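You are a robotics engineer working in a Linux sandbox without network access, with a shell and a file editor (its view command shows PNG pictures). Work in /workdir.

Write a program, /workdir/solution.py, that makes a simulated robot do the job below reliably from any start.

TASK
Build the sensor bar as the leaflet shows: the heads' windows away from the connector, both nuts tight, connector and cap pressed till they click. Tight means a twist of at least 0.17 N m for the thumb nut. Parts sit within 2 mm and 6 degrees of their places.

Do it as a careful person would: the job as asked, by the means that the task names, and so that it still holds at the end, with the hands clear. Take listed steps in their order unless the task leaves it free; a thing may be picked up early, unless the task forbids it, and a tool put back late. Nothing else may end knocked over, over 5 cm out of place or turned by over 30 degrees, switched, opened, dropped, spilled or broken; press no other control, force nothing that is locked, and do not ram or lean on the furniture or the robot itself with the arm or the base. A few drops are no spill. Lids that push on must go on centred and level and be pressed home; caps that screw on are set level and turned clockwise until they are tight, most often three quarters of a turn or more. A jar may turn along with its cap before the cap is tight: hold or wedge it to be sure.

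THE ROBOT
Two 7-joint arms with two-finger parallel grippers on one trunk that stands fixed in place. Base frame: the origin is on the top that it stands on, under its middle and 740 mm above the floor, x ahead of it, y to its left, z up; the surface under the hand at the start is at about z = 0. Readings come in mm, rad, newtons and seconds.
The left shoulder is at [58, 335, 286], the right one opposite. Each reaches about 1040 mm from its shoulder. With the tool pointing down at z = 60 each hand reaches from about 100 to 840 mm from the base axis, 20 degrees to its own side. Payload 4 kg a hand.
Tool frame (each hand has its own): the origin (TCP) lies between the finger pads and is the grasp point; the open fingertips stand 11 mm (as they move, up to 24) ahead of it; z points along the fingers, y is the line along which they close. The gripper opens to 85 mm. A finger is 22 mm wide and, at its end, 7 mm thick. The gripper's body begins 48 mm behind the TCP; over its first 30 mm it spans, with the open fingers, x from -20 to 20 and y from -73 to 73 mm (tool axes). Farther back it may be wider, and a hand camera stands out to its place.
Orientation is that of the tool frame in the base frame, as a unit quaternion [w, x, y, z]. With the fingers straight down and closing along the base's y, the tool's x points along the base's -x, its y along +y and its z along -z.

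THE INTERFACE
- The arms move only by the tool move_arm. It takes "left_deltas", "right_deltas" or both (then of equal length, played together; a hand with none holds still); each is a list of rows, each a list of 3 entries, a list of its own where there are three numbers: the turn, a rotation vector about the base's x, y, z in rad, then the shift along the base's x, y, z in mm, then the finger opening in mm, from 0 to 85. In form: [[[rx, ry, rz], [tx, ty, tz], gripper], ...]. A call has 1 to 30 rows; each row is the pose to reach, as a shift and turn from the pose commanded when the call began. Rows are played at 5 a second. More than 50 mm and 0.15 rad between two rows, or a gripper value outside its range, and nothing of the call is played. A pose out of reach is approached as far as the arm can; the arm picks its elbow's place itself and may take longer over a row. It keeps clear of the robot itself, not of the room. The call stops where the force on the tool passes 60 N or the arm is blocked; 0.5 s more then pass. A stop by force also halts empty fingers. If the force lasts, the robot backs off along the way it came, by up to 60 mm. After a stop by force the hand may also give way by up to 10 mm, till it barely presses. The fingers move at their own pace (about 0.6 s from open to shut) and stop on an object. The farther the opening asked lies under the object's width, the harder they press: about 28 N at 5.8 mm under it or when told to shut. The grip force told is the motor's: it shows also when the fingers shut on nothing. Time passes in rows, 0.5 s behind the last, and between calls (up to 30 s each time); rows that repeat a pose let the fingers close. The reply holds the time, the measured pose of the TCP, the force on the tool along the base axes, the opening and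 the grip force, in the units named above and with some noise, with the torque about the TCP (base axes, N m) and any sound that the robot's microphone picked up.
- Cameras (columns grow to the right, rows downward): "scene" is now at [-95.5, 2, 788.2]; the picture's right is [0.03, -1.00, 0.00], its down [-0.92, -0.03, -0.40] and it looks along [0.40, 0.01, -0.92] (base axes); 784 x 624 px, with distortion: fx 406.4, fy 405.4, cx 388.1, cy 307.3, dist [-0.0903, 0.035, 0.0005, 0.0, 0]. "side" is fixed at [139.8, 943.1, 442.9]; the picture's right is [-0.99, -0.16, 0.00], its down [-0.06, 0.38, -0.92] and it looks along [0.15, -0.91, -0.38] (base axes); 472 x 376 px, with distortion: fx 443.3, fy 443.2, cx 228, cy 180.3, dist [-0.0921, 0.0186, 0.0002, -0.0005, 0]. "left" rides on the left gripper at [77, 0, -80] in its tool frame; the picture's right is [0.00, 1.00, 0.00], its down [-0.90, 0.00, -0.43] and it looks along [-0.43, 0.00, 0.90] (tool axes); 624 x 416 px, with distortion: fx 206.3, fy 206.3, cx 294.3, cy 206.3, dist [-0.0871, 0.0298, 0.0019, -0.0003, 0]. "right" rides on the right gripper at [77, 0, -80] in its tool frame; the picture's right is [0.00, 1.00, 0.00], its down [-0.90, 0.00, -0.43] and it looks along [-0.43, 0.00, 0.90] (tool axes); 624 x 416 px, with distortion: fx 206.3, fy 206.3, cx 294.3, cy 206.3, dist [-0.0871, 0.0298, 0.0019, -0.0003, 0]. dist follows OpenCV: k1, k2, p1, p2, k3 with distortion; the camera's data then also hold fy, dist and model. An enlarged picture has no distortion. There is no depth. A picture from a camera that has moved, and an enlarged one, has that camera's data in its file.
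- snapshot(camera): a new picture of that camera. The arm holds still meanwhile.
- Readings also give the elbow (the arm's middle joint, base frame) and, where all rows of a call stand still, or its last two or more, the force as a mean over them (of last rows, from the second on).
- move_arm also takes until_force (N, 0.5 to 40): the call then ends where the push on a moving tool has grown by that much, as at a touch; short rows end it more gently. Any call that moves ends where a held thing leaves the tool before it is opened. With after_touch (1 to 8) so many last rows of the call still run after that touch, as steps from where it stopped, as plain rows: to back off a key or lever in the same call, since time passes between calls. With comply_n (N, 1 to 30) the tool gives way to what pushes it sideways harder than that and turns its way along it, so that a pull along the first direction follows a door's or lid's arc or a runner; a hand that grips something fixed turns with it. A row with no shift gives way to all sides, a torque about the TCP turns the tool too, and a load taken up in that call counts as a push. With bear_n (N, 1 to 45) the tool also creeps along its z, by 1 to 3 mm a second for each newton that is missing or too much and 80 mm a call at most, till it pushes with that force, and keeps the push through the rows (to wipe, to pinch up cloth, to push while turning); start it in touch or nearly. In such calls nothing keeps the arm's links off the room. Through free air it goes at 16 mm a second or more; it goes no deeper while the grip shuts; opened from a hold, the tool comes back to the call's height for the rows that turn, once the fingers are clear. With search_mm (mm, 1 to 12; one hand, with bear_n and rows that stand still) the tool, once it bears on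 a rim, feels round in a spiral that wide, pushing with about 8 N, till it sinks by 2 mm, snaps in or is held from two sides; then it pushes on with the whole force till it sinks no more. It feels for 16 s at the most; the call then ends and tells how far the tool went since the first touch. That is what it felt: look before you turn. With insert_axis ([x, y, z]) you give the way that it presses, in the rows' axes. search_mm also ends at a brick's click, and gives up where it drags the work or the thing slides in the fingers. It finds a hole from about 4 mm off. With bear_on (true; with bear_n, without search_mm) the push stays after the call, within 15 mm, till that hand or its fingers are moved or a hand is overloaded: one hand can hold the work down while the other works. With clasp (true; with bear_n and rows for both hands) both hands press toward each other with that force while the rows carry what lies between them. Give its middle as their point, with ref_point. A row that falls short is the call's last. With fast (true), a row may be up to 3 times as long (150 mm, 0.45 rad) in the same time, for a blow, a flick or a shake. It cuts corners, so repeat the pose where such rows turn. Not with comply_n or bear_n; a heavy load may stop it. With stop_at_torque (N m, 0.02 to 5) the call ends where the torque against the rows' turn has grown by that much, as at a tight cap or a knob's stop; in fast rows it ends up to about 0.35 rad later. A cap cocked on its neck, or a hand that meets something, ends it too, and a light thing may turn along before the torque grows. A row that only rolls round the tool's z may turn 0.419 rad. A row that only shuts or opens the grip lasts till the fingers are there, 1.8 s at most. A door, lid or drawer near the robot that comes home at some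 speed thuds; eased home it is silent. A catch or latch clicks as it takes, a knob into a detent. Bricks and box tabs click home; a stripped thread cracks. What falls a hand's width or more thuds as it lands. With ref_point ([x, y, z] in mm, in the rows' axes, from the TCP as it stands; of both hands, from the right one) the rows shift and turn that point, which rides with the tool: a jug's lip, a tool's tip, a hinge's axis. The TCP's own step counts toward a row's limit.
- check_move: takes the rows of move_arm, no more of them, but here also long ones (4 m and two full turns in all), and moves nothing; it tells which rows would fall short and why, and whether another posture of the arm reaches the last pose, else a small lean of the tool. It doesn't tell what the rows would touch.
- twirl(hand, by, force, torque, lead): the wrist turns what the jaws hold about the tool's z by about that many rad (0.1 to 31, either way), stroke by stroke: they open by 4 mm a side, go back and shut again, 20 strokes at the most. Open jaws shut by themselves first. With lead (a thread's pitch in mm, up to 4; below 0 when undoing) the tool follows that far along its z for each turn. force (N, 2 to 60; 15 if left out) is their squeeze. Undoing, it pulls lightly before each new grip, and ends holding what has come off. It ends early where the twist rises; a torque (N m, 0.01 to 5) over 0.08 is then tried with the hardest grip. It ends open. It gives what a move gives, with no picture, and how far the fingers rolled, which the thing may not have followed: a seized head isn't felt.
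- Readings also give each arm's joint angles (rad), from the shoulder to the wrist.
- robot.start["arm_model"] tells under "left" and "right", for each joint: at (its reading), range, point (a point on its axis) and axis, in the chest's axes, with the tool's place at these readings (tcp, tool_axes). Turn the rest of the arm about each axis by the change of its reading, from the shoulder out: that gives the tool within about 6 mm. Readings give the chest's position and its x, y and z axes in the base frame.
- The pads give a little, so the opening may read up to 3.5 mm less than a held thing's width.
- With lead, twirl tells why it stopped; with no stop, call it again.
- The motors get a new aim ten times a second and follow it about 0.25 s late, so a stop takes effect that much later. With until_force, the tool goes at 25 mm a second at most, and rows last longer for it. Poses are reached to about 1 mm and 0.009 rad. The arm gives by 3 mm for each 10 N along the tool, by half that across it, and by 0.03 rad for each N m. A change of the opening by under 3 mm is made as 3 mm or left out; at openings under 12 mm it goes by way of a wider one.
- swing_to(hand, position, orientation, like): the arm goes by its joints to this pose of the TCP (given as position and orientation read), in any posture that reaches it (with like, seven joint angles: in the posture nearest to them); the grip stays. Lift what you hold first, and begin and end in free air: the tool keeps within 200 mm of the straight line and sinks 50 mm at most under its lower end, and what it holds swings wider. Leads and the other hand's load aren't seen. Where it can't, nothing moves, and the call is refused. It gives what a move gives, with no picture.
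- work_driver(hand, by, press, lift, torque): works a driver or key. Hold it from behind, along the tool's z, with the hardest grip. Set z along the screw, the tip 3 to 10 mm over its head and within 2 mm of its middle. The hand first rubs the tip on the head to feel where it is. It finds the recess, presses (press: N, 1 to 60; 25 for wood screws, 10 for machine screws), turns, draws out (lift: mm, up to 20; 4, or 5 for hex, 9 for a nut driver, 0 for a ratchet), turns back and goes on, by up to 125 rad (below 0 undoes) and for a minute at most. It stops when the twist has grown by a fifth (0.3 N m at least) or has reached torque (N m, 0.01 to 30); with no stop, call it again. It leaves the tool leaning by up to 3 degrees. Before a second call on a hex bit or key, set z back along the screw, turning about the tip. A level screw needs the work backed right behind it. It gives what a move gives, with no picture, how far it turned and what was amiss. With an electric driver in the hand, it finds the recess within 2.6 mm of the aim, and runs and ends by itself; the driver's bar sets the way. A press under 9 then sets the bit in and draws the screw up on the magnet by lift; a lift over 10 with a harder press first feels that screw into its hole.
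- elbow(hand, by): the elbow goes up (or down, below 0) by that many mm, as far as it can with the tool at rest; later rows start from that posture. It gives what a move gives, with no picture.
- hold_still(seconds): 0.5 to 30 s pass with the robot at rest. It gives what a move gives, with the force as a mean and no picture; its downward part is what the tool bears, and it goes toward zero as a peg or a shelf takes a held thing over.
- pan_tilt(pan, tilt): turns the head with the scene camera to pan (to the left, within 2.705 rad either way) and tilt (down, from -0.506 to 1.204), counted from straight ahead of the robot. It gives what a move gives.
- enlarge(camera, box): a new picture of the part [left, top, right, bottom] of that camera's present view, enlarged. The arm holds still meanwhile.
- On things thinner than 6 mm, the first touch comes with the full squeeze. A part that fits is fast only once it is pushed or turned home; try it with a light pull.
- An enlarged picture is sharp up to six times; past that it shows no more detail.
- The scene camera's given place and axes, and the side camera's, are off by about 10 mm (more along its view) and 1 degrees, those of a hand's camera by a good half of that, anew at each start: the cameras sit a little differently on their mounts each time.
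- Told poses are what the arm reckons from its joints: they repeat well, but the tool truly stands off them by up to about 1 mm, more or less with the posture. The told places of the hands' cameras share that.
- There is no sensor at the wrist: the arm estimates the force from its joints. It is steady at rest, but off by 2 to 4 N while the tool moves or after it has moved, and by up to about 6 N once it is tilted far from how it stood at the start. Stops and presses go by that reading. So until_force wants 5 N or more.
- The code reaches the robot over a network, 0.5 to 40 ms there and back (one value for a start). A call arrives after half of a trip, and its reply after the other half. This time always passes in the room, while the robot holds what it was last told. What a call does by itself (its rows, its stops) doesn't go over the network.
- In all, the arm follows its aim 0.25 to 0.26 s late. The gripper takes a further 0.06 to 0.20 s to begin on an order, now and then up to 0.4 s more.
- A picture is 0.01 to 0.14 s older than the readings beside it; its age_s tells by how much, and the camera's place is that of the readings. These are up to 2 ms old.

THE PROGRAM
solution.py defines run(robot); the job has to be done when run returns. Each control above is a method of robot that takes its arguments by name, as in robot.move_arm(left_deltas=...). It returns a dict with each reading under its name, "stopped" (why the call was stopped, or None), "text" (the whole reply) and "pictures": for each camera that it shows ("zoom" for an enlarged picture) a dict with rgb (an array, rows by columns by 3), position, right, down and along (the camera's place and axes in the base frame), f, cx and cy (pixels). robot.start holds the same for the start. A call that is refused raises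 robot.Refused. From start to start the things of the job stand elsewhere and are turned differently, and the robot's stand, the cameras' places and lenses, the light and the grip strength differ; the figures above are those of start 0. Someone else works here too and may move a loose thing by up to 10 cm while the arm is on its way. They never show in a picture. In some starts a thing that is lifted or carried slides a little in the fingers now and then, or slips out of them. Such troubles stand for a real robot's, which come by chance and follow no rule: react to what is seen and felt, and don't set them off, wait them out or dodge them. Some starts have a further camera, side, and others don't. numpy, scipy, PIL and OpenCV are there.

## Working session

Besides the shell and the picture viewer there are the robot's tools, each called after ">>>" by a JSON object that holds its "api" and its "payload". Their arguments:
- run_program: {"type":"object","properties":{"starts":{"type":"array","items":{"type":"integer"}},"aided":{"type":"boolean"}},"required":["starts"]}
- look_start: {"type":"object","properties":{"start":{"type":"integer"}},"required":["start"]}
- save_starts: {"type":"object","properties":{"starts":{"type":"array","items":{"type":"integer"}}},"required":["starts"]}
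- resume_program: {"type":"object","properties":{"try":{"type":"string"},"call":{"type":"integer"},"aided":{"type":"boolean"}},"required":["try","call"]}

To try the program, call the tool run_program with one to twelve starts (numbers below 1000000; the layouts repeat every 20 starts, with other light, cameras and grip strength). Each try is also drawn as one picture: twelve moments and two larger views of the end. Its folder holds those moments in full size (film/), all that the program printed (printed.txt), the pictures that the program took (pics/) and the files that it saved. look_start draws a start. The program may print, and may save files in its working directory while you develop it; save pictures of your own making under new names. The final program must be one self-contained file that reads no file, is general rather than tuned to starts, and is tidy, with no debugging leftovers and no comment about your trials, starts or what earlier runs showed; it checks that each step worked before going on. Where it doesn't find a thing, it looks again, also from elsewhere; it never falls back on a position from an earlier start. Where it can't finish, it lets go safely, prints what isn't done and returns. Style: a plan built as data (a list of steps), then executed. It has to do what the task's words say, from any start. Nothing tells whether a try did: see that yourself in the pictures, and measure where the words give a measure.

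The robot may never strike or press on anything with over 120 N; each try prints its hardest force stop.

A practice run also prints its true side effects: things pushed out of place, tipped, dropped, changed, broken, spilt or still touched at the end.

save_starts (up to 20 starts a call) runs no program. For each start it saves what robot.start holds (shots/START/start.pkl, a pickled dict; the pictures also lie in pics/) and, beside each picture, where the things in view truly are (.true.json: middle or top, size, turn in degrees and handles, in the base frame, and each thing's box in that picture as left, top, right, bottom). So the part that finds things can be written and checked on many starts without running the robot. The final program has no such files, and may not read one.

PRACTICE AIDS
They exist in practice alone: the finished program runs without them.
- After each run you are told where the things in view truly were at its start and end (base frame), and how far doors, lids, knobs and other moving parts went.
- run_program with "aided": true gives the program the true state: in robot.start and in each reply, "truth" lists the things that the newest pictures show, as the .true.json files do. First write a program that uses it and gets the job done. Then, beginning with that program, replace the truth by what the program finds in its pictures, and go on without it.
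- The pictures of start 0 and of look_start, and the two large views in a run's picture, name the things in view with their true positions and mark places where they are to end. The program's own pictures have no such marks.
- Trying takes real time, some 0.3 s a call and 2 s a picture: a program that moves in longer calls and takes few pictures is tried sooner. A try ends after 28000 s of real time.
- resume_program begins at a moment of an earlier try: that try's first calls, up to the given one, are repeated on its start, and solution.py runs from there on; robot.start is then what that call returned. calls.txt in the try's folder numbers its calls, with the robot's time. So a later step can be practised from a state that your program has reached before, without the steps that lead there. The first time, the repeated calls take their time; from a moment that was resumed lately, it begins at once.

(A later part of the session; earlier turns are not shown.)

```bash
cd /workdir && cat src/c_vision.py src/d_kinds.py
```

```text
# ---------------------------------------------------------------- vision

class View:
    """An undistorted picture with its camera's pose, and bodies that block the sight."""

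    def __init__(self, picture, mount_error, gains=1):
        axes = np.stack([picture[name] for name in ("right", "down", "along")], 1)
        self.told = frame(picture["position"], Rotation.from_matrix(axes).as_matrix())
        self.pose = self.told @ mount_error
        self.f, self.middle = picture["f"], np.array([picture["cx"], picture["cy"]])
        self.rgb = np.float32(picture["rgb"] * gains)
        self.blinds = []

    def behind(self, solids):
        """This view with more bodies in the way."""
        view = copy.copy(self)
        view.blinds = self.blinds + list(solids)
        return view

    def project(self, points):
        local = (points - self.pose[:3, 3]) @ self.pose[:3, :3]
        return self.middle + self.f * local[..., :2] / np.maximum(local[..., 2:], 1)

    def shows(self, points, border=3):
        pixels = self.project(points)
        size = np.array(self.rgb.shape[1::-1])
        seen = ((pixels > border) & (pixels < size - 1 - border)).all(-1)
        for solid in self.blinds:
            if seen.any() and self.overlaps(solid, pixels[seen]):
                seen[seen] = ~solid.hides(self.pose[:3, 3], points[seen], 1.0)
        return seen

    def overlaps(self, solid, pixels):
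        outline = self.project(solid.points)
        return ((outline.min(0) < pixels.max(0) + 10) & (outline.max(0) > pixels.min(0) - 10)).all()

    def scale(self, points):
        """Pixels per mm at these points."""
        return self.f / np.maximum((points - self.pose[:3, 3]) @ self.pose[:3, 2], 1)

    def sample(self, pixels, blur=0):
        image = cv2.GaussianBlur(self.rgb, (0, 0), blur) if blur > 0.4 else self.rgb
        return cv2.remap(image, pixels.astype(np.float32), None, cv2.INTER_LINEAR,
                         borderMode=cv2.BORDER_REPLICATE)

    def flat(self, plane, half, grain):
        """The picture laid on a plane: its colours, and where they are valid."""
        a, b = np.meshgrid(*(np.arange(-int(h / grain), int(h / grain) + 1) * grain for h in half))
        points = carry(plane, np.stack([a, b, 0 * a], -1))
        coarse = points[1::3, 1::3]
        valid = np.uint8(self.shows(coarse.reshape(-1, 3), 5)).reshape(coarse.shape[:2])
        valid = cv2.resize(valid, a.shape[::-1], interpolation=cv2.INTER_NEAREST)
        return self.sample(self.project(points), 0.4 * grain * self.scale(plane[:3, 3])), valid


def edges(shape, pose, eye, spacing, fine=False):
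    """Points on the lines that an eye sees of a shape, their tangents and shades.

    Seen from the eye, a line has its inside to the left of its tangent.
    """
    eye = carry(inv(pose), eye)
    lines = shape.marks + [(line, ANY) for line, normals in shape.creases
                           if fine and (normals @ unit(eye - line[0]) > 0.1).all()]
    for solid in shape.solids:
        if solid.shade is not None:
            rays = solid.points - eye
            back = -unit(rays.mean(0))
            across = unit(np.cross(back, np.eye(3)[np.argmin(abs(back))]))
            flat = rays @ np.c_[across, np.cross(back, across)] / -(rays @ back)[:, None]
            lines.append((solid.points[ConvexHull(flat).vertices], solid.shade))
    found = []
    for line, shade in lines:
        sides = np.diff(line if len(line) == 2 else np.r_[line, line[:1]], axis=0)
        ends = np.cumsum(norm(sides, axis=1))
        count = max(2 * min(len(sides), 4), int(ends[-1] / spacing))
        along = (np.arange(count) + 0.5) * ends[-1] / count
        side = np.searchsorted(ends, along)
        tangents = unit(sides[side])
        points = line[side] + sides[side] - tangents * (ends[side] - along)[:, None]
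        found.append(np.c_[points, tangents, np.tile(shade, (count, 1))])
    found = np.concatenate(found)
    for solid in shape.solids:
        alike = solid.shade is not None and solid.shade.any() and (found[:, 6:] == solid.shade).all(1)
        ends = found[:, :3] + (found[:, :3] - eye) * np.reshape(alike, (-1, 1))
        found = found[~solid.hides(eye, ends, -0.15)]
    return carry(pose, found[:, :3]), found[:, 3:6] @ pose[:3, :3].T, found[:, 6:]


def support(agreement, length, shape):
    """What edges of this length say for a shape: like their agreement, but more edges say more."""
    return 0.3 + (agreement - 0.3) * length / shape.girth


def measure(shape, pose, view, reach):
    """Looks for a shape's edges within `reach` of where the pose puts them.

    Gives the edge points, how a shift of each moves its edge, the edges' offsets
    (mm), how clear they are (0 to 1), and the length of edge that each stands for.
    """
    spacing = np.clip(8 / view.scale(pose[:3, 3]), shape.girth / 700, shape.girth / 220)
    points, tangents, shades = edges(shape, pose, view.pose[:3, 3], spacing, view.scale(pose[:3, 3]) > 1.7)
    seen = view.shows(points)
    points, tangents, shades = points[seen], tangents[seen], shades[seen]
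    if len(points) == 0:
        return points, points, *np.zeros((3, 0))
    pixels, scale = view.project(points), view.scale(points)
    strokes = (view.project(points + 0.1 * tangents) - pixels) / 0.1
    along, length = unit(strokes), spacing * norm(strokes, axis=1) / scale
    outward = np.c_[-along[:, 1], along[:, 0]]
    pitch = np.maximum(reach * scale, 3) / 12
    steps = np.arange(-16, 17)
    comb = pixels[:, None] + outward[:, None] * (pitch[:, None] * steps)[..., None]
    profile = np.mean([view.sample(comb + along[:, None] * side) for side in (-1.5, 0, 1.5)], 0)
    width = max(1.0, 0.9 / np.median(pitch))
    fall = -2.5 * width * gaussian_filter1d(profile, width, axis=1, order=1, mode="nearest")
    contrast = np.where(shades.any(1)[:, None], (fall * shades[:, None]).sum(2), norm(fall, axis=2))
    left, mid, right = contrast[:, :-2], contrast[:, 1:-1], contrast[:, 2:]
    merit = np.where((mid >= left) & (mid > right), mid, 0) * np.exp(-(steps[1:-1] / 11) ** 2)
    best = np.arange(len(points)), merit.argmax(1)
    left, mid, right = left[best], mid[best], right[best]
    place = steps[1:-1][best[1]] + 0.5 * (right - left) / np.maximum(2 * mid - left - right, 1e-6)
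    clear = np.where(merit[best] > 0, mid ** 2 / (mid ** 2 + 12 ** 2), 0)
    slant = ((pixels - view.middle) * outward).sum(1) / view.f
    pull = np.c_[outward, -slant] @ view.pose[:3, :3].T
    return points, pull, np.where(clear > 0, place * pitch / scale, 0), clear, length


@dataclass
class Fit:
    pose: np.ndarray
    score: float            # the share of the visible edges that the pictures bear out
    support: float          # the measure for comparing poses


SCORE, SUPPORT = operator.attrgetter("score"), operator.attrgetter("support")


def fit(shape, guess, views, slack, reach=3.0, axes=np.eye(3)):
    """The pose near `guess` that lays a shape's edges on those in the pictures.

    slack: how unsure the guess is, in three shifts and three turns about `axes`.
    """
    basis = np.kron(np.eye(2), axes) * np.asarray(slack, float)
    state = np.zeros(6)
    grain = min(1 / view.scale(guess[:3, 3]) for view in views)
    least = max(0.4, 2 * grain)
    for span in np.geomspace(max(reach, least), least, 6):
        pose = nudge(guess, basis @ state)
        points, pull, offset, clear, length = map(np.concatenate, zip(
            *(measure(shape, pose, view, span) for view in views)))
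        if len(points) < 12:
            return Fit(guess, 0.0, 0.0)
        slope = np.c_[pull, np.cross(points - pose[:3, 3], pull)] @ basis
        trust = 30 * len(views) / len(points) / max(0.06, 0.3 * grain) ** 2
        step = np.zeros(6)
        for _ in range(5):
            miss = offset - slope @ step
            weight = trust * clear / (1 + (miss / (0.35 * span)) ** 2) ** 2
            step = np.linalg.solve(slope.T * weight @ slope + np.eye(6),
                                   slope.T * weight @ offset - state)
        state += step
    score = np.average(clear * (abs(offset - slope @ step) < max(0.35, grain)), weights=length)
    return Fit(nudge(guess, basis @ state), score, support(score, length.sum() / len(views) ** 0.5, shape))


def match(shape, poses, view, plane, half, grain, keep=1):
    """Slides a shape, in each of these poses, over a plane by up to `half` either way.

    Gives the best places as (support, pose).
    """
    eye = carry(inv(plane), view.pose[:3, 3])
    spacing = max(shape.girth / 60, grain)

    def cast(points):
        rays = carry(inv(plane), points) - eye
        return (eye - rays * eye[2] / rays[:, 2:])[:, :2] / grain

    stencils = []
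    for pose in poses:
        points, tangents, shades = edges(shape, pose, view.pose[:3, 3], spacing, grain < 1)
        along = (cast(points + 0.1 * tangents) - cast(points)) @ (1, 1j)
        inward = np.round(np.angle(along * 1j) / (15 * DEG)).astype(int) % 24
        stencils.append((np.round(cast(points)).astype(int), inward, shades))
    rim = max(abs(places).max() for places, _, _ in stencils) + 1
    steps = (np.array(half) / grain).astype(int)
    image, valid = view.flat(plane, (steps + rim + 0.5) * grain, grain)
    image = cv2.GaussianBlur(image, (0, 0), 0.8)
    rise = (cv2.Sobel(image, -1, 1, 0) + 1j * cv2.Sobel(image, -1, 0, 1)) * valid[..., None] / 3

    @functools.cache
    def slopes(shade):
        if any(shade):
            slope = rise @ np.float32(shade)
            return slope / np.sqrt(abs(slope) ** 2 + 10 ** 2)
        return (rise ** 2).sum(2) / ((abs(rise) ** 2).sum(2) + 10 ** 2)

    @functools.cache
    def response(shade, inward):
        angle = inward * 15 * DEG * (1 if any(shade) else 2)
        return np.float32((slopes(shade) * np.exp(-1j * angle)).real)

    wide, high = 2 * steps + 1
    scores = np.zeros((len(poses), high, wide), np.float32)
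    for score, (places, inward, shades) in zip(scores, stencils):
        for (a, b), way, shade in zip((places + rim).tolist(), inward.tolist(), shades.tolist()):
            score += response(tuple(shade), way)[b:b + high, a:a + wide]
        score[:] = support(score / len(places), len(places) * spacing, shape)
    best = scores.max(0)
    rows, columns = np.nonzero(best == maximum_filter(best, size=int(10 / grain) | 1))
    found = []
    for index in np.argsort(-best[rows, columns])[:keep]:
        b, a = rows[index], columns[index]
        slide = plane[:3, :2] @ ((a, b) - steps) * grain
        found.append((float(best[b, a]), frame(slide) @ poses[scores[:, b, a].argmax()]))
    return found



# ---------------------------------------------------------------- kinds of things

UPRIGHT, UPSIDE_DOWN = np.eye(4), turn(x=np.pi)
ON_SIDE, ON_END = turn(x=np.pi / 2), turn(y=np.pi / 2)
ROUND = [(UPRIGHT, 0), (ON_SIDE, 180), (inv(ON_SIDE), 180), (UPSIDE_DOWN, 0)]
BOXY = [(rest, 360) for rest in (UPRIGHT, UPSIDE_DOWN, ON_SIDE, inv(ON_SIDE), ON_END, inv(ON_END))]
LEANING = [(turn(x=roll * DEG) @ turn(y=pitch * DEG), 360) for roll, pitch in
           ((0, 5), (0, -5), (0, 11), (0, -11), (0, 18), (0, -18), (22, 0), (-22, 0))]
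LYING = (3, 3, 0.25, 0.003, 0.003, 0.1)     # how unsure the pose of a thing on a level is


@dataclass
class Kind:
    """What a thing looks like, how it may lie, and how it is taken."""
    shape: Shape
    rests: list             # ways to lie, each with the turn in degrees that repeats it
    level: float = 0        # the height that it is laid out at
    hold: tuple = None      # the fingertips' height on it, and its width there
    tipping: tuple = None   # the same for standing it up
    offsets: tuple = (0, 4, -4, 7, -7)      # how far off its middle the fingers may sit
    hue: float = None

    def __post_init__(self):
        self.size = np.ptp(self.shape.points, axis=0).max()
        self.middle = (self.shape.points.min(0) + self.shape.points.max(0)) / 2
        self.repeat = self.rests[0][1]
        self.long = bool(self.size > 100)

    def lying(self, rest):
        """A resting pose with the middle over the origin and the lowest point on it."""
        x, y, _ = carry(rest, self.middle)
        return shift(-x, -y, -carry(rest, self.shape.points)[:, 2].min()) @ rest

    def poses(self, rest, grain):
        step = min(15, 4 * grain / self.size / DEG)
        return [turn(z=yaw * DEG) @ self.lying(rest[0]) for yaw in np.arange(0, max(rest[1], 1), step)]


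def lens_kind(shade, hue):
    return Kind(lens_shape(shade), ROUND, hold=(9.1, 13), tipping=(-3.3, 16), hue=hue)


KINDS = {
    "baffle": Kind(BAFFLE, [(UPRIGHT, 180)] + LEANING[::2], hold=(4, 40), offsets=(0, 12, -12, 24, -24)),
    "board": Kind(BOARD, [(UPRIGHT, 360)] + LEANING, 12, hold=(2.6, 26), offsets=(0, 12, -12)),
    "cover": Kind(COVER, [(UPRIGHT, 180)] + LEANING[::2], 12, hold=(1, 40), offsets=(0, 12, -12)),
    "tray": Kind(TRAY, [(UPRIGHT, 360)]),
    "head": Kind(HEAD, BOXY, 19, hold=(4.5, 13), tipping=(-1, 13)),
    "red lens": lens_kind(RED, 0),
    "green lens": lens_kind(GREEN, 143),
    "yellow lens": lens_kind(YELLOW, 53),
    "purple lens": lens_kind(PURPLE, 261),
    "nut": Kind(NUT, ROUND[:2], hold=(6, 24), tipping=(0.6, 24), offsets=(0,), hue=39),
    "cap": Kind(CAP, ROUND, hold=(2, 17), tipping=(0.6, 17), hue=25),
    "connector": Kind(CONNECTOR, ROUND, hold=(14.2, 12), tipping=(14.7, 12)),
}


@dataclass(eq=False)
class Thing:
    """A loose thing, where it was last seen, and the tool poses that have failed on it."""
    name: str
    pose: np.ndarray
    failed: list = field(default_factory=list)

    @property
    def kind(self):
        return KINDS[self.name]

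    @property
    def shape(self):
        return self.kind.shape.moved(self.pose)

    @property
    def middle(self):
        return carry(self.pose, self.kind.middle)

    @property
    def level(self):
        return self.shape.points[:, 2].min()

    @property
    def upright(self):
        return self.pose[2, 2] > 0.7


def has_hue(colours, hue):
    hsv = cv2.cvtColor(colours / 255, cv2.COLOR_RGB2HSV)
    return (hsv[..., 1] > 0.3) & (abs((hsv[..., 0] - hue + 180) % 360 - 180) < 8)


def coloured(kind, pose, view):
    """Whether the picture has the thing's own colour inside its outline."""
    points = edges(kind.shape, pose, view.pose[:3, 3], 2)[0]
    points = 0.7 * points + 0.3 * carry(pose, kind.middle)
    points = points[view.shows(points)]
    return len(points) > 0 and has_hue(view.sample(view.project(points)[None]), kind.hue).mean() > 0.5


def spot(kind, view, place, half, level, rests, keep):
    """Rough poses of a kind of thing at this level, within `half` of a place, with scores."""
    if kind.hue is not None and has_hue(view.rgb[::2, ::2], kind.hue).sum() < 10:
        return []
    grain = 3.0 if kind.long else 1.5 if max(half) > 20 else 0.7
    floor = shift(place[0], place[1], level)
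    plane = floor @ shift(z=kind.middle[2])
    found = []
    for rest in rests:
        poses = [floor @ pose for pose in kind.poses(rest, grain)]
        found += match(kind.shape, poses, view, plane, half, grain, keep)
    return [(score, pose) for score, pose in found
            if score > 0.3 and view.shows(carry(pose, [kind.middle]))[0]
            and (kind.hue is None or coloured(kind, pose, view))]


def refine(thing, views, reach=4):
    """The fit of a thing as it is thought to lie or, if that is clearly better, tilted or raised."""
    plain = fit(thing.kind.shape, thing.pose, views, LYING, reach)
    free = fit(thing.kind.shape, plain.pose, views, (4, 4, 4, 0.12, 0.12, 0.1), reach + 2 * thing.kind.long)
    lifted = np.array([replace(thing, pose=found.pose).shape.points[:, 2] for found in (plain, free)])
    lifted = lifted[1] - lifted[0]
    possible = -1.5 < replace(thing, pose=free.pose).level - thing.level < 5 and 2 < abs(lifted).max() < 15
    return free if possible and free.score > 0.45 and free.support > 1.15 * plain.support else plain


def confirm(kind, rough, views, count=1):
    """The best few fits among rough poses, each for a thing of its own."""
    fits = []
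    for score, pose in sorted(rough, key=lambda item: -item[0])[:4 * count + 4]:
        seeing = [view for view in views if view.shows(carry(pose, kind.shape.points)).mean() > 0.3]
        if seeing:
            found = fit(kind.shape, pose, seeing, (3, 3, 0.5, 0, 0, 0.1), 5 if kind.long else 2.5)
            found.pose[2, 3] = pose[2, 3]
            found.support = (score + found.support) / 2 + 0.03 * (pose[2, 2] > 0.7)
            fits.append(found)
    best = []
    for found in sorted(fits, key=SUPPORT, reverse=True):
        middle = carry(found.pose, kind.middle)
        if found.support > 0.42 and all(norm(middle - carry(other.pose, kind.middle)) > 12 for other in best):
            best.append(found)
    return best[:count]
```

```bash
cd /workdir && cat src/e_arm.py src/f_room.py
```

```text
# ---------------------------------------------------------------- arms

DOWN = turn(y=np.pi)
LOOK = 25.5 * DEG
CAMERA = frame((77, 0, -80), [[0, -np.cos(LOOK), -np.sin(LOOK)], [1, 0, 0],
                              [0, -np.sin(LOOK), np.cos(LOOK)]])
WRIST = 309.5           # from the wrist's bend to the TCP
FINGER = 11             # half a finger's width
OPEN = 85
GIVE = 0.4              # how far the arm gives for each newton along the fingers


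def fingertip(opening):
    """How far the fingertips stand ahead of the TCP at this opening."""
    return 0.97 * np.sqrt(57.15 ** 2 - (opening / 2 - 4.9) ** 2) - 30.95


def hand_solids(opening):
    """Fingers, links and palm in the tool's frame."""
    tip, gap = fingertip(opening), opening / 2
    solids = [slab(76, 86, -150, -58)]
    for side in (-1, 1):
        finger = [(FINGER, gap, tip), (FINGER, gap + 7, tip), (FINGER, gap + 14, tip - 9),
                  (FINGER, gap + 14, tip - 40), (FINGER, gap, tip - 40)]
        links = [(14, gap, tip - 38), (14, gap + 32, tip - 41), (20, 73, -62), (20, 4, -75),
                 (20, gap, tip - 50)]
        solids += [Solid([(x * half, side * y, z) for half, y, z in corners for x in (-1, 1)])
                   for corners in (finger, links)]
    return solids


@functools.lru_cache(64)
def hand_points(opening):
    """Points on the hand's skin in the tool's frame, and the room that each needs."""
    tip, gap = fingertip(opening), opening / 2
    fingers = [(x, side * (gap + y), tip - back) for side in (-1, 1) for x in np.linspace(-11, 11, 5)
               for y, back in ((0, 0), (3.5, 0), (7, 0), (0, 9), (13, 9), (0, 22), (13, 22), (13, 36))]
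    links = [(x, side * y, z) for side in (-1, 1) for x in (-15, 0, 15)
             for y, z in ((gap + 16, tip - 40), (gap + 31, tip - 43), (72, -60))]
    body = [circle(45, z, corners=10) for z in (-75, -120, -170, -220)]
    boxes = [oblong(34, 30, z, 86)[::2] for z in (-75, -112)] + [
        oblong(26, 40, z, -50)[::2] for z in (-72, -120)] + [oblong(30, 90, -155, 58)[::2]]
    rest = np.concatenate([links] + body + boxes)
    return np.r_[fingers, rest], np.r_[np.full(len(fingers), 0.6), np.full(len(rest), 5.0)]


def skin(shape):
    """Points on the box around a shape."""
    low, high = shape.points.min(0), shape.points.max(0)
    return np.array(list(itertools.product(*(
        np.linspace(a, b, int((b - a) / 25) + 2) for a, b in zip(low, high)))))


def above(point, yaw, lean=0):
    """The tool at a point, pointing down, its camera toward yaw + 180 degrees and raised by lean."""
    return frame(point) @ turn(z=yaw) @ DOWN @ turn(y=lean)


class Arm:
    """One arm with its hand and camera."""

    def __init__(self, robot, side):
        self.robot, self.side = robot, side
        self.outward = 1 if side == "left" else -1
        model = robot.start["arm_model"][side]
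        chest = frame(robot.start["chest position"], np.transpose(robot.start["chest axes"]))
        self.zero = np.array(model["at"])
        self.limits = np.array(model["range"]) + (0.1, -0.1)
        self.limits[3] = 0.3, model["range"][3][1] - 0.05
        self.pivots = carry(chest, model["point"])
        self.hinges = unit(np.array(model["axis"]) @ chest[:3, :3].T)
        self.end = chest @ frame(model["tcp"], np.transpose(model["tool_axes"]))
        self.foot = self.pivots[0] * (1, 1, 0)
        self.mount_error = np.eye(4)
        self.bar = None             # the bar's pose by this arm's reckoning
        self.gains = 1              # the camera's colour balance
        self.load = None            # the thing in the fingers, with its pose in the tool's frame
        self.held = 0               # the opening that the load was taken with
        self.taken = None           # the load's pose as it was taken, or has slid to
        self.lean = 0               # the lean with which the tool is to set it down
        self.clicked = False        # whether something has been heard to snap in
        self.bias = np.zeros(3)     # from the told TCP to where the camera's data put it
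        self.order = OPEN           # the opening that was last asked for
        self.read(robot.start)
        self.aim = self.pose        # the pose that was last asked for

    # kinematics

    def chain(self, joints):
        """The joints' places and axes, and the tool's pose, at these angles."""
        axes, place = np.eye(3), np.zeros(3)
        pivots, hinges = np.empty((7, 3)), np.empty((7, 3))
        for i, angle in enumerate(joints - self.zero):
            pivots[i], hinges[i] = axes @ self.pivots[i] + place, axes @ self.hinges[i]
            axes = axes @ rotation(self.hinges[i] * angle)
            place = pivots[i] - axes @ self.pivots[i]
        return pivots, hinges, frame(place, axes) @ self.end

    def solve(self, pose, seed):
        """Joint angles near the seed, with its elbow roll, that reach a pose; or None."""
        joints, free = np.array(seed, float), [0, 1, 3, 4, 5, 6]
        for _ in range(25):
            pivots, hinges, tool = self.chain(joints)
            miss = between(tool, pose) * (1, 1, 1, 300, 300, 300)
            if norm(miss) < 0.2:
                inside = (joints > self.limits[:, 0]) & (joints < self.limits[:, 1])
                return joints if inside.all() and abs(joints[5]) > 0.2 else None
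            slope = np.c_[np.cross(hinges, tool[:3, 3] - pivots), 300 * hinges][free]
            step = np.linalg.solve(slope @ slope.T + 25 * np.eye(6), slope @ miss)
            joints[free] += step / max(1, 1.5 * abs(step[:5]).max())
            joints = (joints + np.pi) % (2 * np.pi) - np.pi
        return None

    def postures(self, pose):
        """Joint angles that reach a pose with the elbow up and the wrist not turned over."""
        reach = carry(pose, (0, 0, -WRIST)) - self.foot - (0, 0, 286)
        if not 238 < norm(reach) < 728:
            return
        bend = np.arccos((reach @ reach - 421 ** 2 - 314 ** 2) / (2 * 421 * 314))
        lean = np.arccos(reach[2] / norm(reach)) - np.arcsin(314 * np.sin(bend) / norm(reach))
        swing = -self.outward * np.arctan2(reach[1], reach[0])
        for roll in (0, -0.5, 0.5, -1, 1):
            joints = self.solve(pose, [swing + roll / 2, lean, roll, bend, 0, 1, 0])
            if joints is not None and abs(joints[4]) < 1.8:
                yield joints

    def effort(self, joints):
        """How far a posture is from the present one, and from a plain one."""
        return norm((joints - self.joints) * (1, 1, 1, 1, 1, 1, 0.3)) + abs(joints[2])

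    def links(self, joints):
        """Balls along the arm from the shoulder to the wrist, as x, y, z, radius."""
        pivots, _, tool = self.chain(joints)
        corners = [pivots[1], pivots[3], pivots[5], carry(tool, (0, 0, -200))]
        line = np.concatenate([np.linspace(a, b, n, endpoint=False)
                               for a, b, n in zip(corners, corners[1:], (8, 7, 3))])
        return np.c_[line, np.r_[75, 68, np.full(5, 58), 62, 65, np.full(6, 52), 58, 50, 48]], tool

    def outline(self):
        """Points on the hand and its load in the tool's frame, and the room that each needs."""
        points, room = hand_points(self.opening)
        if self.load:
            load = skin(self.load.shape)
            points, room = np.r_[points, load], np.r_[room, np.full(len(load), 2.0)]
        return points, room

    # motion

    def ask(self, control, **arguments):
        try:
            return control(**arguments)
        except self.robot.Refused as why:
            raise NoWay(f"the robot has refused: {why}") from None

    def read(self, reply):
        w, x, y, z = reply[self.side + "_orientation"]
        self.pose = frame(self.bias + reply[self.side + "_position"],
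                          Rotation.from_quat([x, y, z, w]).as_matrix())
        self.joints = np.array(reply[self.side + "_joint angles"])
        self.opening = reply[self.side + "_opening"]
        self.squeeze = reply[self.side + "_grasp_force"]
        self.force = np.array(reply[self.side + "_force"])
        self.stopped, self.text = reply["stopped"], reply["text"]
        self.clicked |= bool(re.search(r"heard:.*(snap|click)", self.text))

    def feel_load(self):
        if self.load and self.opening < self.held - 4:
            raise Trouble(f"the {self.load.name} has slipped out of the fingers")

    def play(self, steps, **how):
        """Plays steps from the aim; tells whether they ran to their end."""
        rows = [[list(step[3:]), list(step[:3]), float(self.order)] for step in steps]
        self.read(self.ask(self.robot.move_arm, **{self.side + "_deltas": rows}, **how))
        last = steps[-1]
        if self.stopped and "row's line" in self.stopped and norm(last[:3]) > 0:
            last = last * (between(self.aim, self.pose)[:3] @ last[:3]) / (last[:3] @ last[:3])
        self.aim = nudge(self.aim, last)
        miss = between(self.aim, self.pose)
        if norm(miss[:3]) > 3 or norm(miss[3:]) > 0.03:
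            self.aim = self.pose
        elif not how:
            self.aim = nudge(self.aim, 0.3 * miss)
        self.feel_load()
        return not self.stopped

    def slide(self, pose, pace=30, **how):
        """Moves straight to a pose, `pace` mm a row; tells whether it got there."""
        step = between(self.aim, pose)
        count = int(np.clip(np.ceil(norm(step[:3]) / pace), 1, 28))
        count = max(count, int(np.ceil(norm(step[3:]) / 0.12)))
        steps = [step * (i + 1) / count for i in range(count)]
        return self.play(steps + [step], **how) and apart(self.pose, pose) < 4

    def go(self, pose, pace=30, **how):
        if not (self.slide(pose, pace, **how) or not self.stopped and self.slide(pose, pace, **how)):
            raise Trouble(f"the {self.side} hand stopped short: {self.stopped}")

    def bear(self, force, **how):
        """Presses along the fingers with this force, then eases off."""
        self.play([np.zeros(6)] * 2, bear_n=force, **how)
        self.aim = self.pose @ shift(z=GIVE * max(0, -self.force @ self.pose[:3, 2] - 2))
        self.slide(self.pose)

    def grip(self, opening):
        self.order = opening
        self.play([np.zeros(6)] * 2)

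    def twirl(self, torque):
        """Turns the load clockwise, stroke by stroke; tells whether the twist has reached this torque."""
        self.read(self.ask(self.robot.twirl, hand=self.side, by=20, force=15, torque=torque, lead=PITCH))
        self.aim, self.order = self.pose, self.opening
        return "rose to the torque" in (self.stopped or "")

    def swings(self, postures):
        """Goes through these postures; tells whether the robot had a way to each."""
        for joints in postures:
            pose = self.chain(joints)[2]
            x, y, z, w = Rotation.from_matrix(pose[:3, :3]).as_quat()
            try:
                self.read(self.ask(self.robot.swing_to, hand=self.side, position=list(pose[:3, 3]),
                                   orientation=[w, x, y, z], like=list(joints)))
            except NoWay:
                return False
            self.aim = self.pose
            self.feel_load()
            if self.stopped:
                raise Trouble(f"the {self.side} arm was stopped: {self.stopped}")
        return True

    # pictures

    def look(self, points):
        """An enlarged picture of these points."""
        box = box_around(self.robot.start["pictures"][self.side],
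                         self.pose @ CAMERA @ self.mount_error, points)
        view = View(self.ask(self.robot.enlarge, camera=self.side, box=box)["pictures"]["zoom"],
                    self.mount_error, self.gains)
        view.tool = view.told @ inv(CAMERA)
        change = 0.5 * (view.tool[:3, 3] - self.pose[:3, 3])
        self.bias = self.bias + change
        self.pose, self.aim = frame(change) @ self.pose, frame(change) @ self.aim
        view.blinds = [solid.moved(view.tool) for solid in hand_solids(self.opening)]
        return view


def box_around(lens, camera, points):
    """The part of a camera's plain picture that shows these points."""
    size = np.array(lens["rgb"].shape[1::-1])
    local = carry(inv(camera), points)
    flat = np.clip(local[:, :2] / np.maximum(local[:, 2:], 1), -1.7, 1.7)
    square = np.minimum((flat ** 2).sum(1, keepdims=True), 3.5)
    k1, k2 = lens.get("dist", (0, 0))[:2]
    pixels = flat * (1 + k1 * square + k2 * square ** 2) * lens["f"] + (lens["cx"], lens["cy"])
    low = np.clip(pixels.min(0) - 4, 0, size - 40)
    high = np.clip(pixels.max(0) + 4, low + 10, size)
    grow = np.maximum(size / 7 - (high - low), 0) / 2
    return [int(edge) for edge in np.r_[np.maximum(low - grow, 0), np.minimum(high + grow, size)]]


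# ---------------------------------------------------------------- room to move

def balls(start, end, radius):
    count = int(norm(np.subtract(end, start)) / 30) + 2
    return np.c_[np.linspace(start, end, count), np.full(count, radius)]


MAST = np.r_[balls((0, 0, 0), (0, 0, 140), 46), balls((10, 0, 130), (50, 0, 130), 32),
             balls((0, 0, 150), (-200, 0, 760), 40), balls((-110, 0, 810), (-110, 0, 830), 110)]
PARTITION = 740         # nothing of the robot goes farther ahead than this
LOOSE = 34              # no loose thing reaches this high, wherever it is put

# Ways to bow a path: not at all, outward, inward, and round the arm's foot either way.
BOWS = np.array([(0, 0, 0, 0, 0, 0, 0), (0, 0.2, 0, -0.45, 0, 0.25, 0), (0, -0.2, 0, 0.4, 0, -0.2, 0),
                 (0.25, 0, 0, 0, 0, 0, 0), (-0.25, 0, 0, 0, 0, 0, 0)])


class Room:
    """What one arm has to keep clear of: the bench, things on it, and the robot."""

    def __init__(self, arm, other, others_joints, solids):
        self.arm, self.solids = arm, solids
        self.bounds = np.array([[s.points.min(0), s.points.max(0)] for s in solids]).reshape(-1, 2, 3)
        links, tool = other.links(others_joints)
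        hand = balls(tool[:3, 3], carry(tool, (0, 0, -200)), 95)
        self.others = np.r_[MAST, balls(other.foot, other.foot + (0, 0, 240), 50), links, hand]
        self.column = balls(arm.foot, arm.foot + (0, 0, 240), 50)

    def gap(self, points, room):
        """How much the tightest of these points has to spare."""
        spare = np.minimum(points[:, 2], PARTITION - points[:, 0])
        near = ((self.bounds[:, 0] < points.max(0) + 15) & (self.bounds[:, 1] > points.min(0) - 15))
        for index in np.nonzero(near.all(1))[0]:
            spare = np.minimum(spare, self.solids[index].distance(points))
        return (spare - room).min()

    def spare(self, joints, hand, air=0):
        """The room to spare in a posture; `air` is kept on top between hand and things."""
        links, tool = self.arm.links(joints)
        points = carry(tool, hand[0])
        dots = np.c_[points[::2], np.zeros(len(points[::2]))]

        def apart_from(mine, theirs):
            return (norm(mine[:, None, :3] - theirs[:, :3], axis=2) - mine[:, 3:] - theirs[:, 3]).min()

        robot = min(apart_from(np.r_[links[2:], dots], self.others),
                    apart_from(np.r_[links[13:], dots], np.r_[self.column, links[:4]]))
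        return min(robot - 8, self.gap(points, hand[1] + air), self.gap(links[:, :3], links[:, 3] + 15))

    def route(self, start, goal, hand):
        """Postures that lead from start to goal with room to spare all the way; or None."""
        floor = min(0, self.spare(start, hand, 12) - 1, self.spare(goal, hand, 12) - 1)
        detours = sorted(itertools.product((0, -0.15, -0.3, -0.5, -0.8), (0, -0.25, 0.25, -0.5, 0.5, -0.9)),
                         key=norm)
        for lean, bend in detours:
            aside = np.array([0, lean, 0, bend, 0, -lean - bend, 0])
            stops = [start + (goal - start) * share + aside for share in (0.15, 0.85)]
            stops = [np.clip(stop, *self.arm.limits.T) for stop in stops] if aside.any() else []
            stops = [start] + stops + [goal]
            if all(self.spare(joints, hand, 12) > floor for a, b in zip(stops, stops[1:])
                   for joints in np.linspace(a, b, int(norm(b - a) / 0.07) + 2)[1:]):
                return [hop for a, b in zip(stops, stops[1:]) for hop in self.hops(a, b)]
        return None

    def lowest(self, pose, hand, air):
        """The pose at the least height at which the hand has this much air all round."""
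        pose = shift(z=max(air + 3, LOOSE) - carry(pose, hand[0])[:, 2].min()) @ pose
        while pose[2, 3] < 300 and self.gap(carry(pose, hand[0]), hand[1] + air) < 0:
            pose = shift(z=5) @ pose
        return pose

    def skim(self, start, goal, bow, hand, air):
        """Postures from over start to over goal that keep the hand low over the bench; or None.

        bow: what is added to the joint angles halfway.
        """
        def way(count):
            return np.linspace(start, goal, count) + np.outer(np.sin(np.linspace(0, np.pi, count)), bow)

        track = [carry(self.arm.chain(joints)[2], hand[0]) for joints in way(7)]
        line = way(4 * int(norm(np.diff(track, axis=0), axis=2).max(1).sum() / 130) + 5)
        poses = [self.lowest(self.arm.chain(joints)[2], hand, air) for joints in line]
        heights = maximum_filter([pose[2, 3] for pose in poses], 7, mode="nearest")
        stops = [self.arm.solve(shift(z=height - pose[2, 3]) @ pose, joints)
                 for joints, pose, height in list(zip(line, poses, heights))[::4]]
        if any(stop is None for stop in stops):
            return None
        floor = min(0, self.spare(stops[0], hand, air / 2) - 1)
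        clear = all(self.spare(joints, hand, air / 2) > floor
                    for a, b in zip(stops, stops[1:]) for joints in np.linspace(a, b, 5))
        return stops if clear else None

    def hops(self, start, goal):
        """Splits a way in joint space into hops that each run nearly straight."""
        middle = (start + goal) / 2
        a, m, b = (self.arm.chain(joints)[2][:3, 3] for joints in (start, middle, goal))
        if norm(m - (a + b) / 2) < 90 and m[2] > min(a[2], b[2]) - 25:
            return [goal]
        return self.hops(start, middle) + self.hops(middle, goal)


def rest_posture(arm):
    """Folded out to its own side, where it hides nothing and is in no one's way."""
    return np.array([-1.95, 0.3, 0, 1.75, 0, np.pi - 2.05, 0.4 * arm.outward])
```

```bash
cd /workdir && cat src/g_bench.py
```

```text
# ---------------------------------------------------------------- the bench and what is on it

def hand_eye(views, sightings, guess):
    """A camera's mount error, the pose of the jig that it saw, and how well they agree (mm).

    sightings: for each view, the jig's pose as it was seen there.
    """
    marks = oblong(256, 56, 17, 15)[::2]

    def unpack(state):
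        return nudge(np.eye(4), state[:6]), nudge(guess, np.r_[state[6:8], 0, 0, 0, state[8]])

    def misses(state):
        mount, pose = unpack(state)
        found = []
        for view, seen in zip(views, sightings):
            a, b = (carry(inv(camera) @ thing, marks) for camera, thing in
                    ((view.told @ mount, pose), (view.pose, seen)))
            found.append(a[:, :2] - b[:, :2] * a[:, 2:] / b[:, 2:])
        return np.r_[np.ravel(found), state[:6] * (0.02, 0.02, 0.02, 10, 10, 10)]

    best = least_squares(misses, np.zeros(9), loss="soft_l1", f_scale=0.4)
    return *unpack(best.x), np.sqrt(np.mean(best.fun[:-6] ** 2))


def jig_turned(jig, yaw, z=0):
    return jig @ shift(15, 0, z) @ turn(z=yaw * DEG) @ shift(-15)


def solve_mount(views, jig):
    """A camera's mount error and the jig's pose, from several views of the jig."""
    poses = [jig_turned(jig, yaw, z) for yaw in (-3, -1.5, 0, 1.5, 3) for z in range(-30, 31, 5)]
    rough = [match(JIG, poses, view, jig @ shift(15, 0, 15), (44, 44), 2)[0][1] for view in views]
    for reach in (5, 2):
        fits = [fit(JIG, pose, [view], (5, 5, 5, 0.03, 0.03, 0.03), reach) for pose, view in zip(rough, views)]
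        good = [(view, found.pose) for view, found in zip(views, fits) if found.score > 0.55]
        if len(good) < 4:
            raise Trouble("the jig isn't seen well enough")
        mount, jig, miss = hand_eye(*zip(*good), jig)
        for view in views:
            view.pose = view.told @ mount
        jig = max((jig, jig_turned(jig, 180)), key=lambda pose: fit(JIG, pose, views, LYING, 1).score)
        rough = [jig] * len(views)
    if miss > 1:
        raise Trouble("the views of the jig disagree")
    return mount, jig


def area(place, half, low=0, high=1):
    return slab(2 * half[0], 2 * half[1], low, high, x=place[0], y=place[1]).points


def around(shape, margin):
    """The corners of a box with this margin around a shape."""
    low, high = shape.points.min(0), shape.points.max(0)
    return area((low + high) / 2, (high - low) / 2 + margin, low[2], high[2] + margin / 2)


# Views of the jig for a hand's camera: the place along the bar, height, yaw and lean.
CALIBRATION = [(15, 150, 0, 0), (-25, 170, 90, 0), (95, 130, 0, 0), (15, 170, 0, 25),
               (-65, 130, 0, 0), (55, 170, -90, 0)]
# How far from upright a camera looks at a thing, with the tool's lean: the best first.
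FACING = [[(30, 0)], [(30, -20), (25, 20)], [(40, -35), (12, 35)], [(50, -45), (-25, 55)]]


class Bench:
    """The robot at its bench, with what it knows of the things there."""

    def __init__(self, robot):
        self.robot = robot
        self.arms = [Arm(robot, "left"), Arm(robot, "right")]
        self.parked = set()
        self.leaflet = [slab(300, 2000, 0, 270, x=720)]     # anywhere at the back, till it is seen
        self.racks = []
        self.bar = None             # the bar's pose
        self.done = []              # the steps whose parts are in place
        self.things = []            # all that is loose, the last handled first

    def to_do(self):
        return [step for step in PLAN if step not in self.done]

    def built(self, but=None):
        """The jig with all that is in place, in the bar's frame."""
        return sum((step.shape for step in self.done if step is not but), JIG)

    def solids(self, but=None):
        built = [] if self.bar is None else self.built().moved(self.bar).solids
        return self.leaflet + self.racks + built + [
            solid for thing in self.things if thing is not but for solid in thing.shape.solids]

    # getting about

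    def other(self, arm):
        return self.arms[1 - self.arms.index(arm)]

    def room(self, arm, but=None):
        """The room that an arm has while the other one is parked."""
        other = self.other(arm)
        return Room(arm, other, rest_posture(other), self.solids(but))

    def follow(self, arm, goals):
        """Takes the arm to the first of these postures that it has a free way to."""
        other, hand = self.other(arm), arm.outline()
        room = Room(arm, other, other.joints, self.solids())
        for index, goal in enumerate(goals):
            route = goal is not None and room.spare(goal, hand) > 0 and room.route(arm.joints, goal, hand)
            if route and arm.swings(route):
                return index
        raise NoWay(f"the {arm.side} arm finds no free way")

    def park(self, arm):
        if arm not in self.parked:
            self.follow(arm, [rest_posture(arm)])
            self.parked.add(arm)

    def enter(self, arm, goals):
        """Parks the other arm, then goes to one of these postures; tells to which."""
        self.park(self.other(arm))
        self.parked.discard(arm)
        return self.follow(arm, goals)

    def travel(self, arm, poses):
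        """Takes the tool to whichever of these poses is the easiest to reach."""
        goals = [joints for pose in poses for joints in itertools.islice(arm.postures(pose), 2)]
        self.enter(arm, sorted(goals, key=arm.effort))

    def convey(self, arm, goals):
        """Carries the load low over the bench to over one of these postures; tells to which."""
        room, hand, air = self.room(arm), arm.outline(), 12 + 0.05 * arm.load.kind.size
        ways = []
        for bow, (index, goal) in itertools.product(BOWS, enumerate(goals)):
            stops = room.skim(arm.joints, goal, bow, hand, air)
            if stops:
                heights = [arm.chain(joints)[2][2, 3] for joints in stops]
                ways.append((max(heights) + 5 * len(stops), heights[0], stops[1:], index))
                if max(heights) < 125:
                    break
        if ways:
            _, height, stops, index = min(ways, key=operator.itemgetter(0))
            arm.go(shift(z=height - arm.pose[2, 3]) @ arm.aim, 15)
            if arm.swings(stops):
                return index
        arm.go(room.lowest(arm.aim, hand, 50), 15)
        return self.follow(arm, [arm.solve(room.lowest(arm.chain(goal)[2], hand, 50), goal) for goal in goals])

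    def nearest_arms(self, place):
        return sorted(self.arms, key=lambda arm: abs(norm(place[:2] - arm.foot[:2]) - 400)
                      + 80 * (arm in self.parked))

    def face(self, place, distance, side=0):
        """Brings a hand's camera to look at a place aslant, from a side where nothing hides it."""
        solids = [solid for solid in self.solids() if solid.distance(place[None])[0] > 12]
        for angles, arm in itertools.product(FACING, self.nearest_arms(place)):
            poses = []
            for yaw, (slant, lean) in itertools.product(np.arange(0, 360, 45) + 20 * side, angles):
                eye = place + carry(turn(z=yaw * DEG) @ turn(y=-slant * DEG), (0, 0, distance))
                if not any(solid.hides(eye, place[None], 8)[0] for solid in solids):
                    poses.append(above(eye, yaw * DEG, lean * DEG) @ frame(-CAMERA[:3, 3]))
            with contextlib.suppress(NoWay):
                self.travel(arm, poses)
                return arm
        raise Trouble("no camera gets there")

    # the first look round

    def find_jig(self):
        """Finds the jig and the leaflet, roughly, with the head's camera."""
        for arm in self.arms:
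            self.park(arm)
        for pan in (0, 0.3, -0.3, 0.6, -0.6):
            self.robot.pan_tilt(pan=pan, tilt=1.16)
            lens = self.robot.snapshot(camera="scene")["pictures"]["scene"]
            box = box_around(lens, View(lens, np.eye(4)).told, area((425, 425 * pan), (275, 550), 0, 270))
            view = View(self.robot.enlarge(camera="scene", box=box)["pictures"]["zoom"], np.eye(4))
            poses = [jig_turned(shift(315), yaw) for yaw in range(-180, 180, 5)]
            jig = max((fit(JIG, pose, [view], (9, 9, 9, 0.02, 0.02, 0.05), 8) for _, pose in
                       match(JIG, poses, view, shift(330, 0, 15), (200, 550), 4, keep=3)), key=SCORE)
            leaflet = max((fit(LEAFLET, shift(x, jig.pose[1, 3] + y) @ turn(z=-90 * DEG), [view],
                               (60, 60, 5, 0.01, 0.01, 0.2), 60)
                           for x in (470, 540) for y in range(-300, 301, 50)), key=SCORE)
            if jig.score > 0.6 and leaflet.score > 0.55:
                self.bar, self.sheet = flattened(jig.pose), flattened(leaflet.pose)
                self.leaflet = LEAFLET.moved(shift(-10) @ self.sheet).solids
                return
        raise Trouble("the jig and the leaflet aren't found")

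    def calibrate(self, arm, rise):
        """Measures how a hand's camera sits, and its colour cast, on the jig."""
        views, arm.gains, arm.mount_error = [], 1, np.eye(4)
        for along, height, yaw, lean in CALIBRATION:
            with contextlib.suppress(NoWay):
                self.travel(arm, [above(carry(self.bar, (along, 0, height + rise)),
                                        heading(self.bar) + (yaw + 90) * DEG, lean * DEG)])
                views.append(arm.look(carry(self.bar, area((15, 0), (165, 65), 0, 20))))
        arm.mount_error, arm.bar = solve_mount(views, self.bar)
        self.bar = arm.bar
        arm.gains = MAT / np.median([np.median(view.rgb.reshape(-1, 3), 0) for view in views], 0)

    def sweep(self, arm, aside):
        """Views from above of this arm's half of the bench, each with the place it looks at."""
        views = []
        for x, y in ((200, 150), (460, 150), (460, 450), (200, 450)):
            place = np.array([x + aside, self.bar[1, 3] + (y + aside) * arm.outward])
            with contextlib.suppress(NoWay):
                self.travel(arm, [above((*place, 350), (yaw + aside) * DEG) for yaw in (0, 180)])
                views.append((arm.look(area(place, (170, 200))), place))
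        return views

    def survey(self, aside):
        """Finds the jig, gets to know the hands' cameras, and finds all that is laid out."""
        self.find_jig()
        views = []
        for arm in self.arms:
            persist(functools.partial(self.calibrate, arm), (0, 25, 50))
            views += self.sweep(arm, aside)
        found = fit(LEAFLET, self.sheet, [view for view, _ in views], (20, 20, 1, 0.005, 0.005, 0.1), 40)
        if found.score > 0.6:
            self.leaflet = LEAFLET.moved(found.pose).solids
        for name, kind in KINDS.items():
            count = max(1, sum(step.name == name for step in PLAN))
            rests = kind.rests[:1] if kind.repeat else kind.rests
            for thing in self.search(name, views, (190, 280), [kind.level], rests, count):
                self.things.append(thing)
                if kind.long and kind.level:
                    self.racks += RACK.moved(thing.pose @ shift(kind.middle[0])).solids

    # keeping track

    def search(self, name, views, half, levels, rests, count=1, but=None):
        """The likeliest things of a kind in these pictures, of those that aren't known yet."""
        kind, solids = KINDS[name], self.solids(but)
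        views = [(view.behind(solids), place) for view, place in views]
        rough = [item for (view, place), level in itertools.product(views, levels)
                 for item in spot(kind, view, place, half, level, rests, count + 1)]
        return [Thing(name, found.pose) for found in confirm(kind, rough, [view for view, _ in views], count)]

    def levels_near(self, name, place, half):
        """The heights that a thing may have come to lie at, near a place."""
        levels = {0} | {step.seat[2, 3] for step in PLAN
                        if step.name == name and apart(self.bar, frame(place)) < half + 140}
        for solid in self.solids():
            top = solid.points[:, 2].max()
            if solid.distance(np.array([[*place[:2], top]]))[0] < half and np.ptp(solid.points[:, :2], axis=0).max() > 60:
                levels.add(round(top))
        return [level for level in sorted(levels) if level < 60 and level - 1 not in levels]

    def bears_out(self, thing, pose, view):
        found = fit(thing.kind.shape, pose, [view.behind(self.solids(thing))], LYING, 4)
        return found.score > 0.35 and found.support > 0.45

    def update(self, thing, view, anew=False):
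        """Finds a thing in a view, where it was or nearby; tells whether it is there."""
        if not anew and self.bears_out(thing, thing.pose, view):
            return True
        kind, place = thing.kind, thing.middle
        searches = [((9, 9), [thing.level], kind.rests[:1] if kind.long else kind.rests),
                    ((130, 130), self.levels_near(thing.name, place, 130), kind.rests)]
        for search in searches:
            for found in self.search(thing.name, [(view, place)], *search, but=thing):
                if self.bears_out(thing, found.pose, view):
                    thing.pose = found.pose
                    return True
        return anew and self.bears_out(thing, thing.pose, view)

    def examine(self, thing, side):
        """Looks at a thing and its neighbours; tells whether it is there."""
        arm = self.face(thing.middle, 280 if thing.kind.long else 210, side)
        wide = arm.look(around(thing.shape, 130))
        for other in sorted(self.things, key=lambda other: -other.kind.size):
            points = other.shape.points
            near = min(solid.distance(points).min() for solid in thing.shape.solids) < 110
            if other is not thing and near and wide.behind(self.solids(other)).shows(points).mean() > 0.4:
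                self.update(other, wide)
        self.update(thing, wide)
        close = arm.look(around(thing.shape, 14))
        if not self.update(thing, close, anew=True):
            return False
        found = refine(thing, [close.behind(self.solids(thing))])
        if angle_between(found.pose, thing.pose) > 2 * DEG or apart(found.pose, thing.pose) > 2:
            thing.pose = found.pose
        return True

    def seek(self, name, place, side):
        """What might be a thing that has gone: first round a place, then all over the bench."""
        kind = KINDS[name]
        if place is not None:
            arm = self.face(np.r_[place[:2], 20], 300, side)
            views = [(arm.look(area(place, (170, 170))), place)]
            yield from self.search(name, views, (170, 170), self.levels_near(name, place, 170), kind.rests, 2)
        views = [view for arm in self.arms for view in self.sweep(arm, (0, 30, -30)[side % 3])]
        yield from self.search(name, views, (190, 280), {0, kind.level}, kind.rests, 3)
        yield from self.search(name, views, (190, 280), self.levels_near(name, self.bar[:3, 3], 1000),
                               kind.rests, 2)

    def locate(self, name):
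        """A thing of this kind, freshly seen from close by."""
        known, place = [thing for thing in self.things if thing.name == name], None
        if len(known) >= sum(step.name == name for step in self.to_do()):
            place = known[0].middle
            if any(self.examine(known[0], side + len(known[0].failed)) for side in range(2)):
                return known[0]
            self.things.remove(known[0])
        for side in range(2):
            for thing in self.seek(name, place, side):
                if self.examine(thing, side):
                    self.things.insert(0, thing)
                    return thing
        raise Trouble(f"no {name} is found")
```

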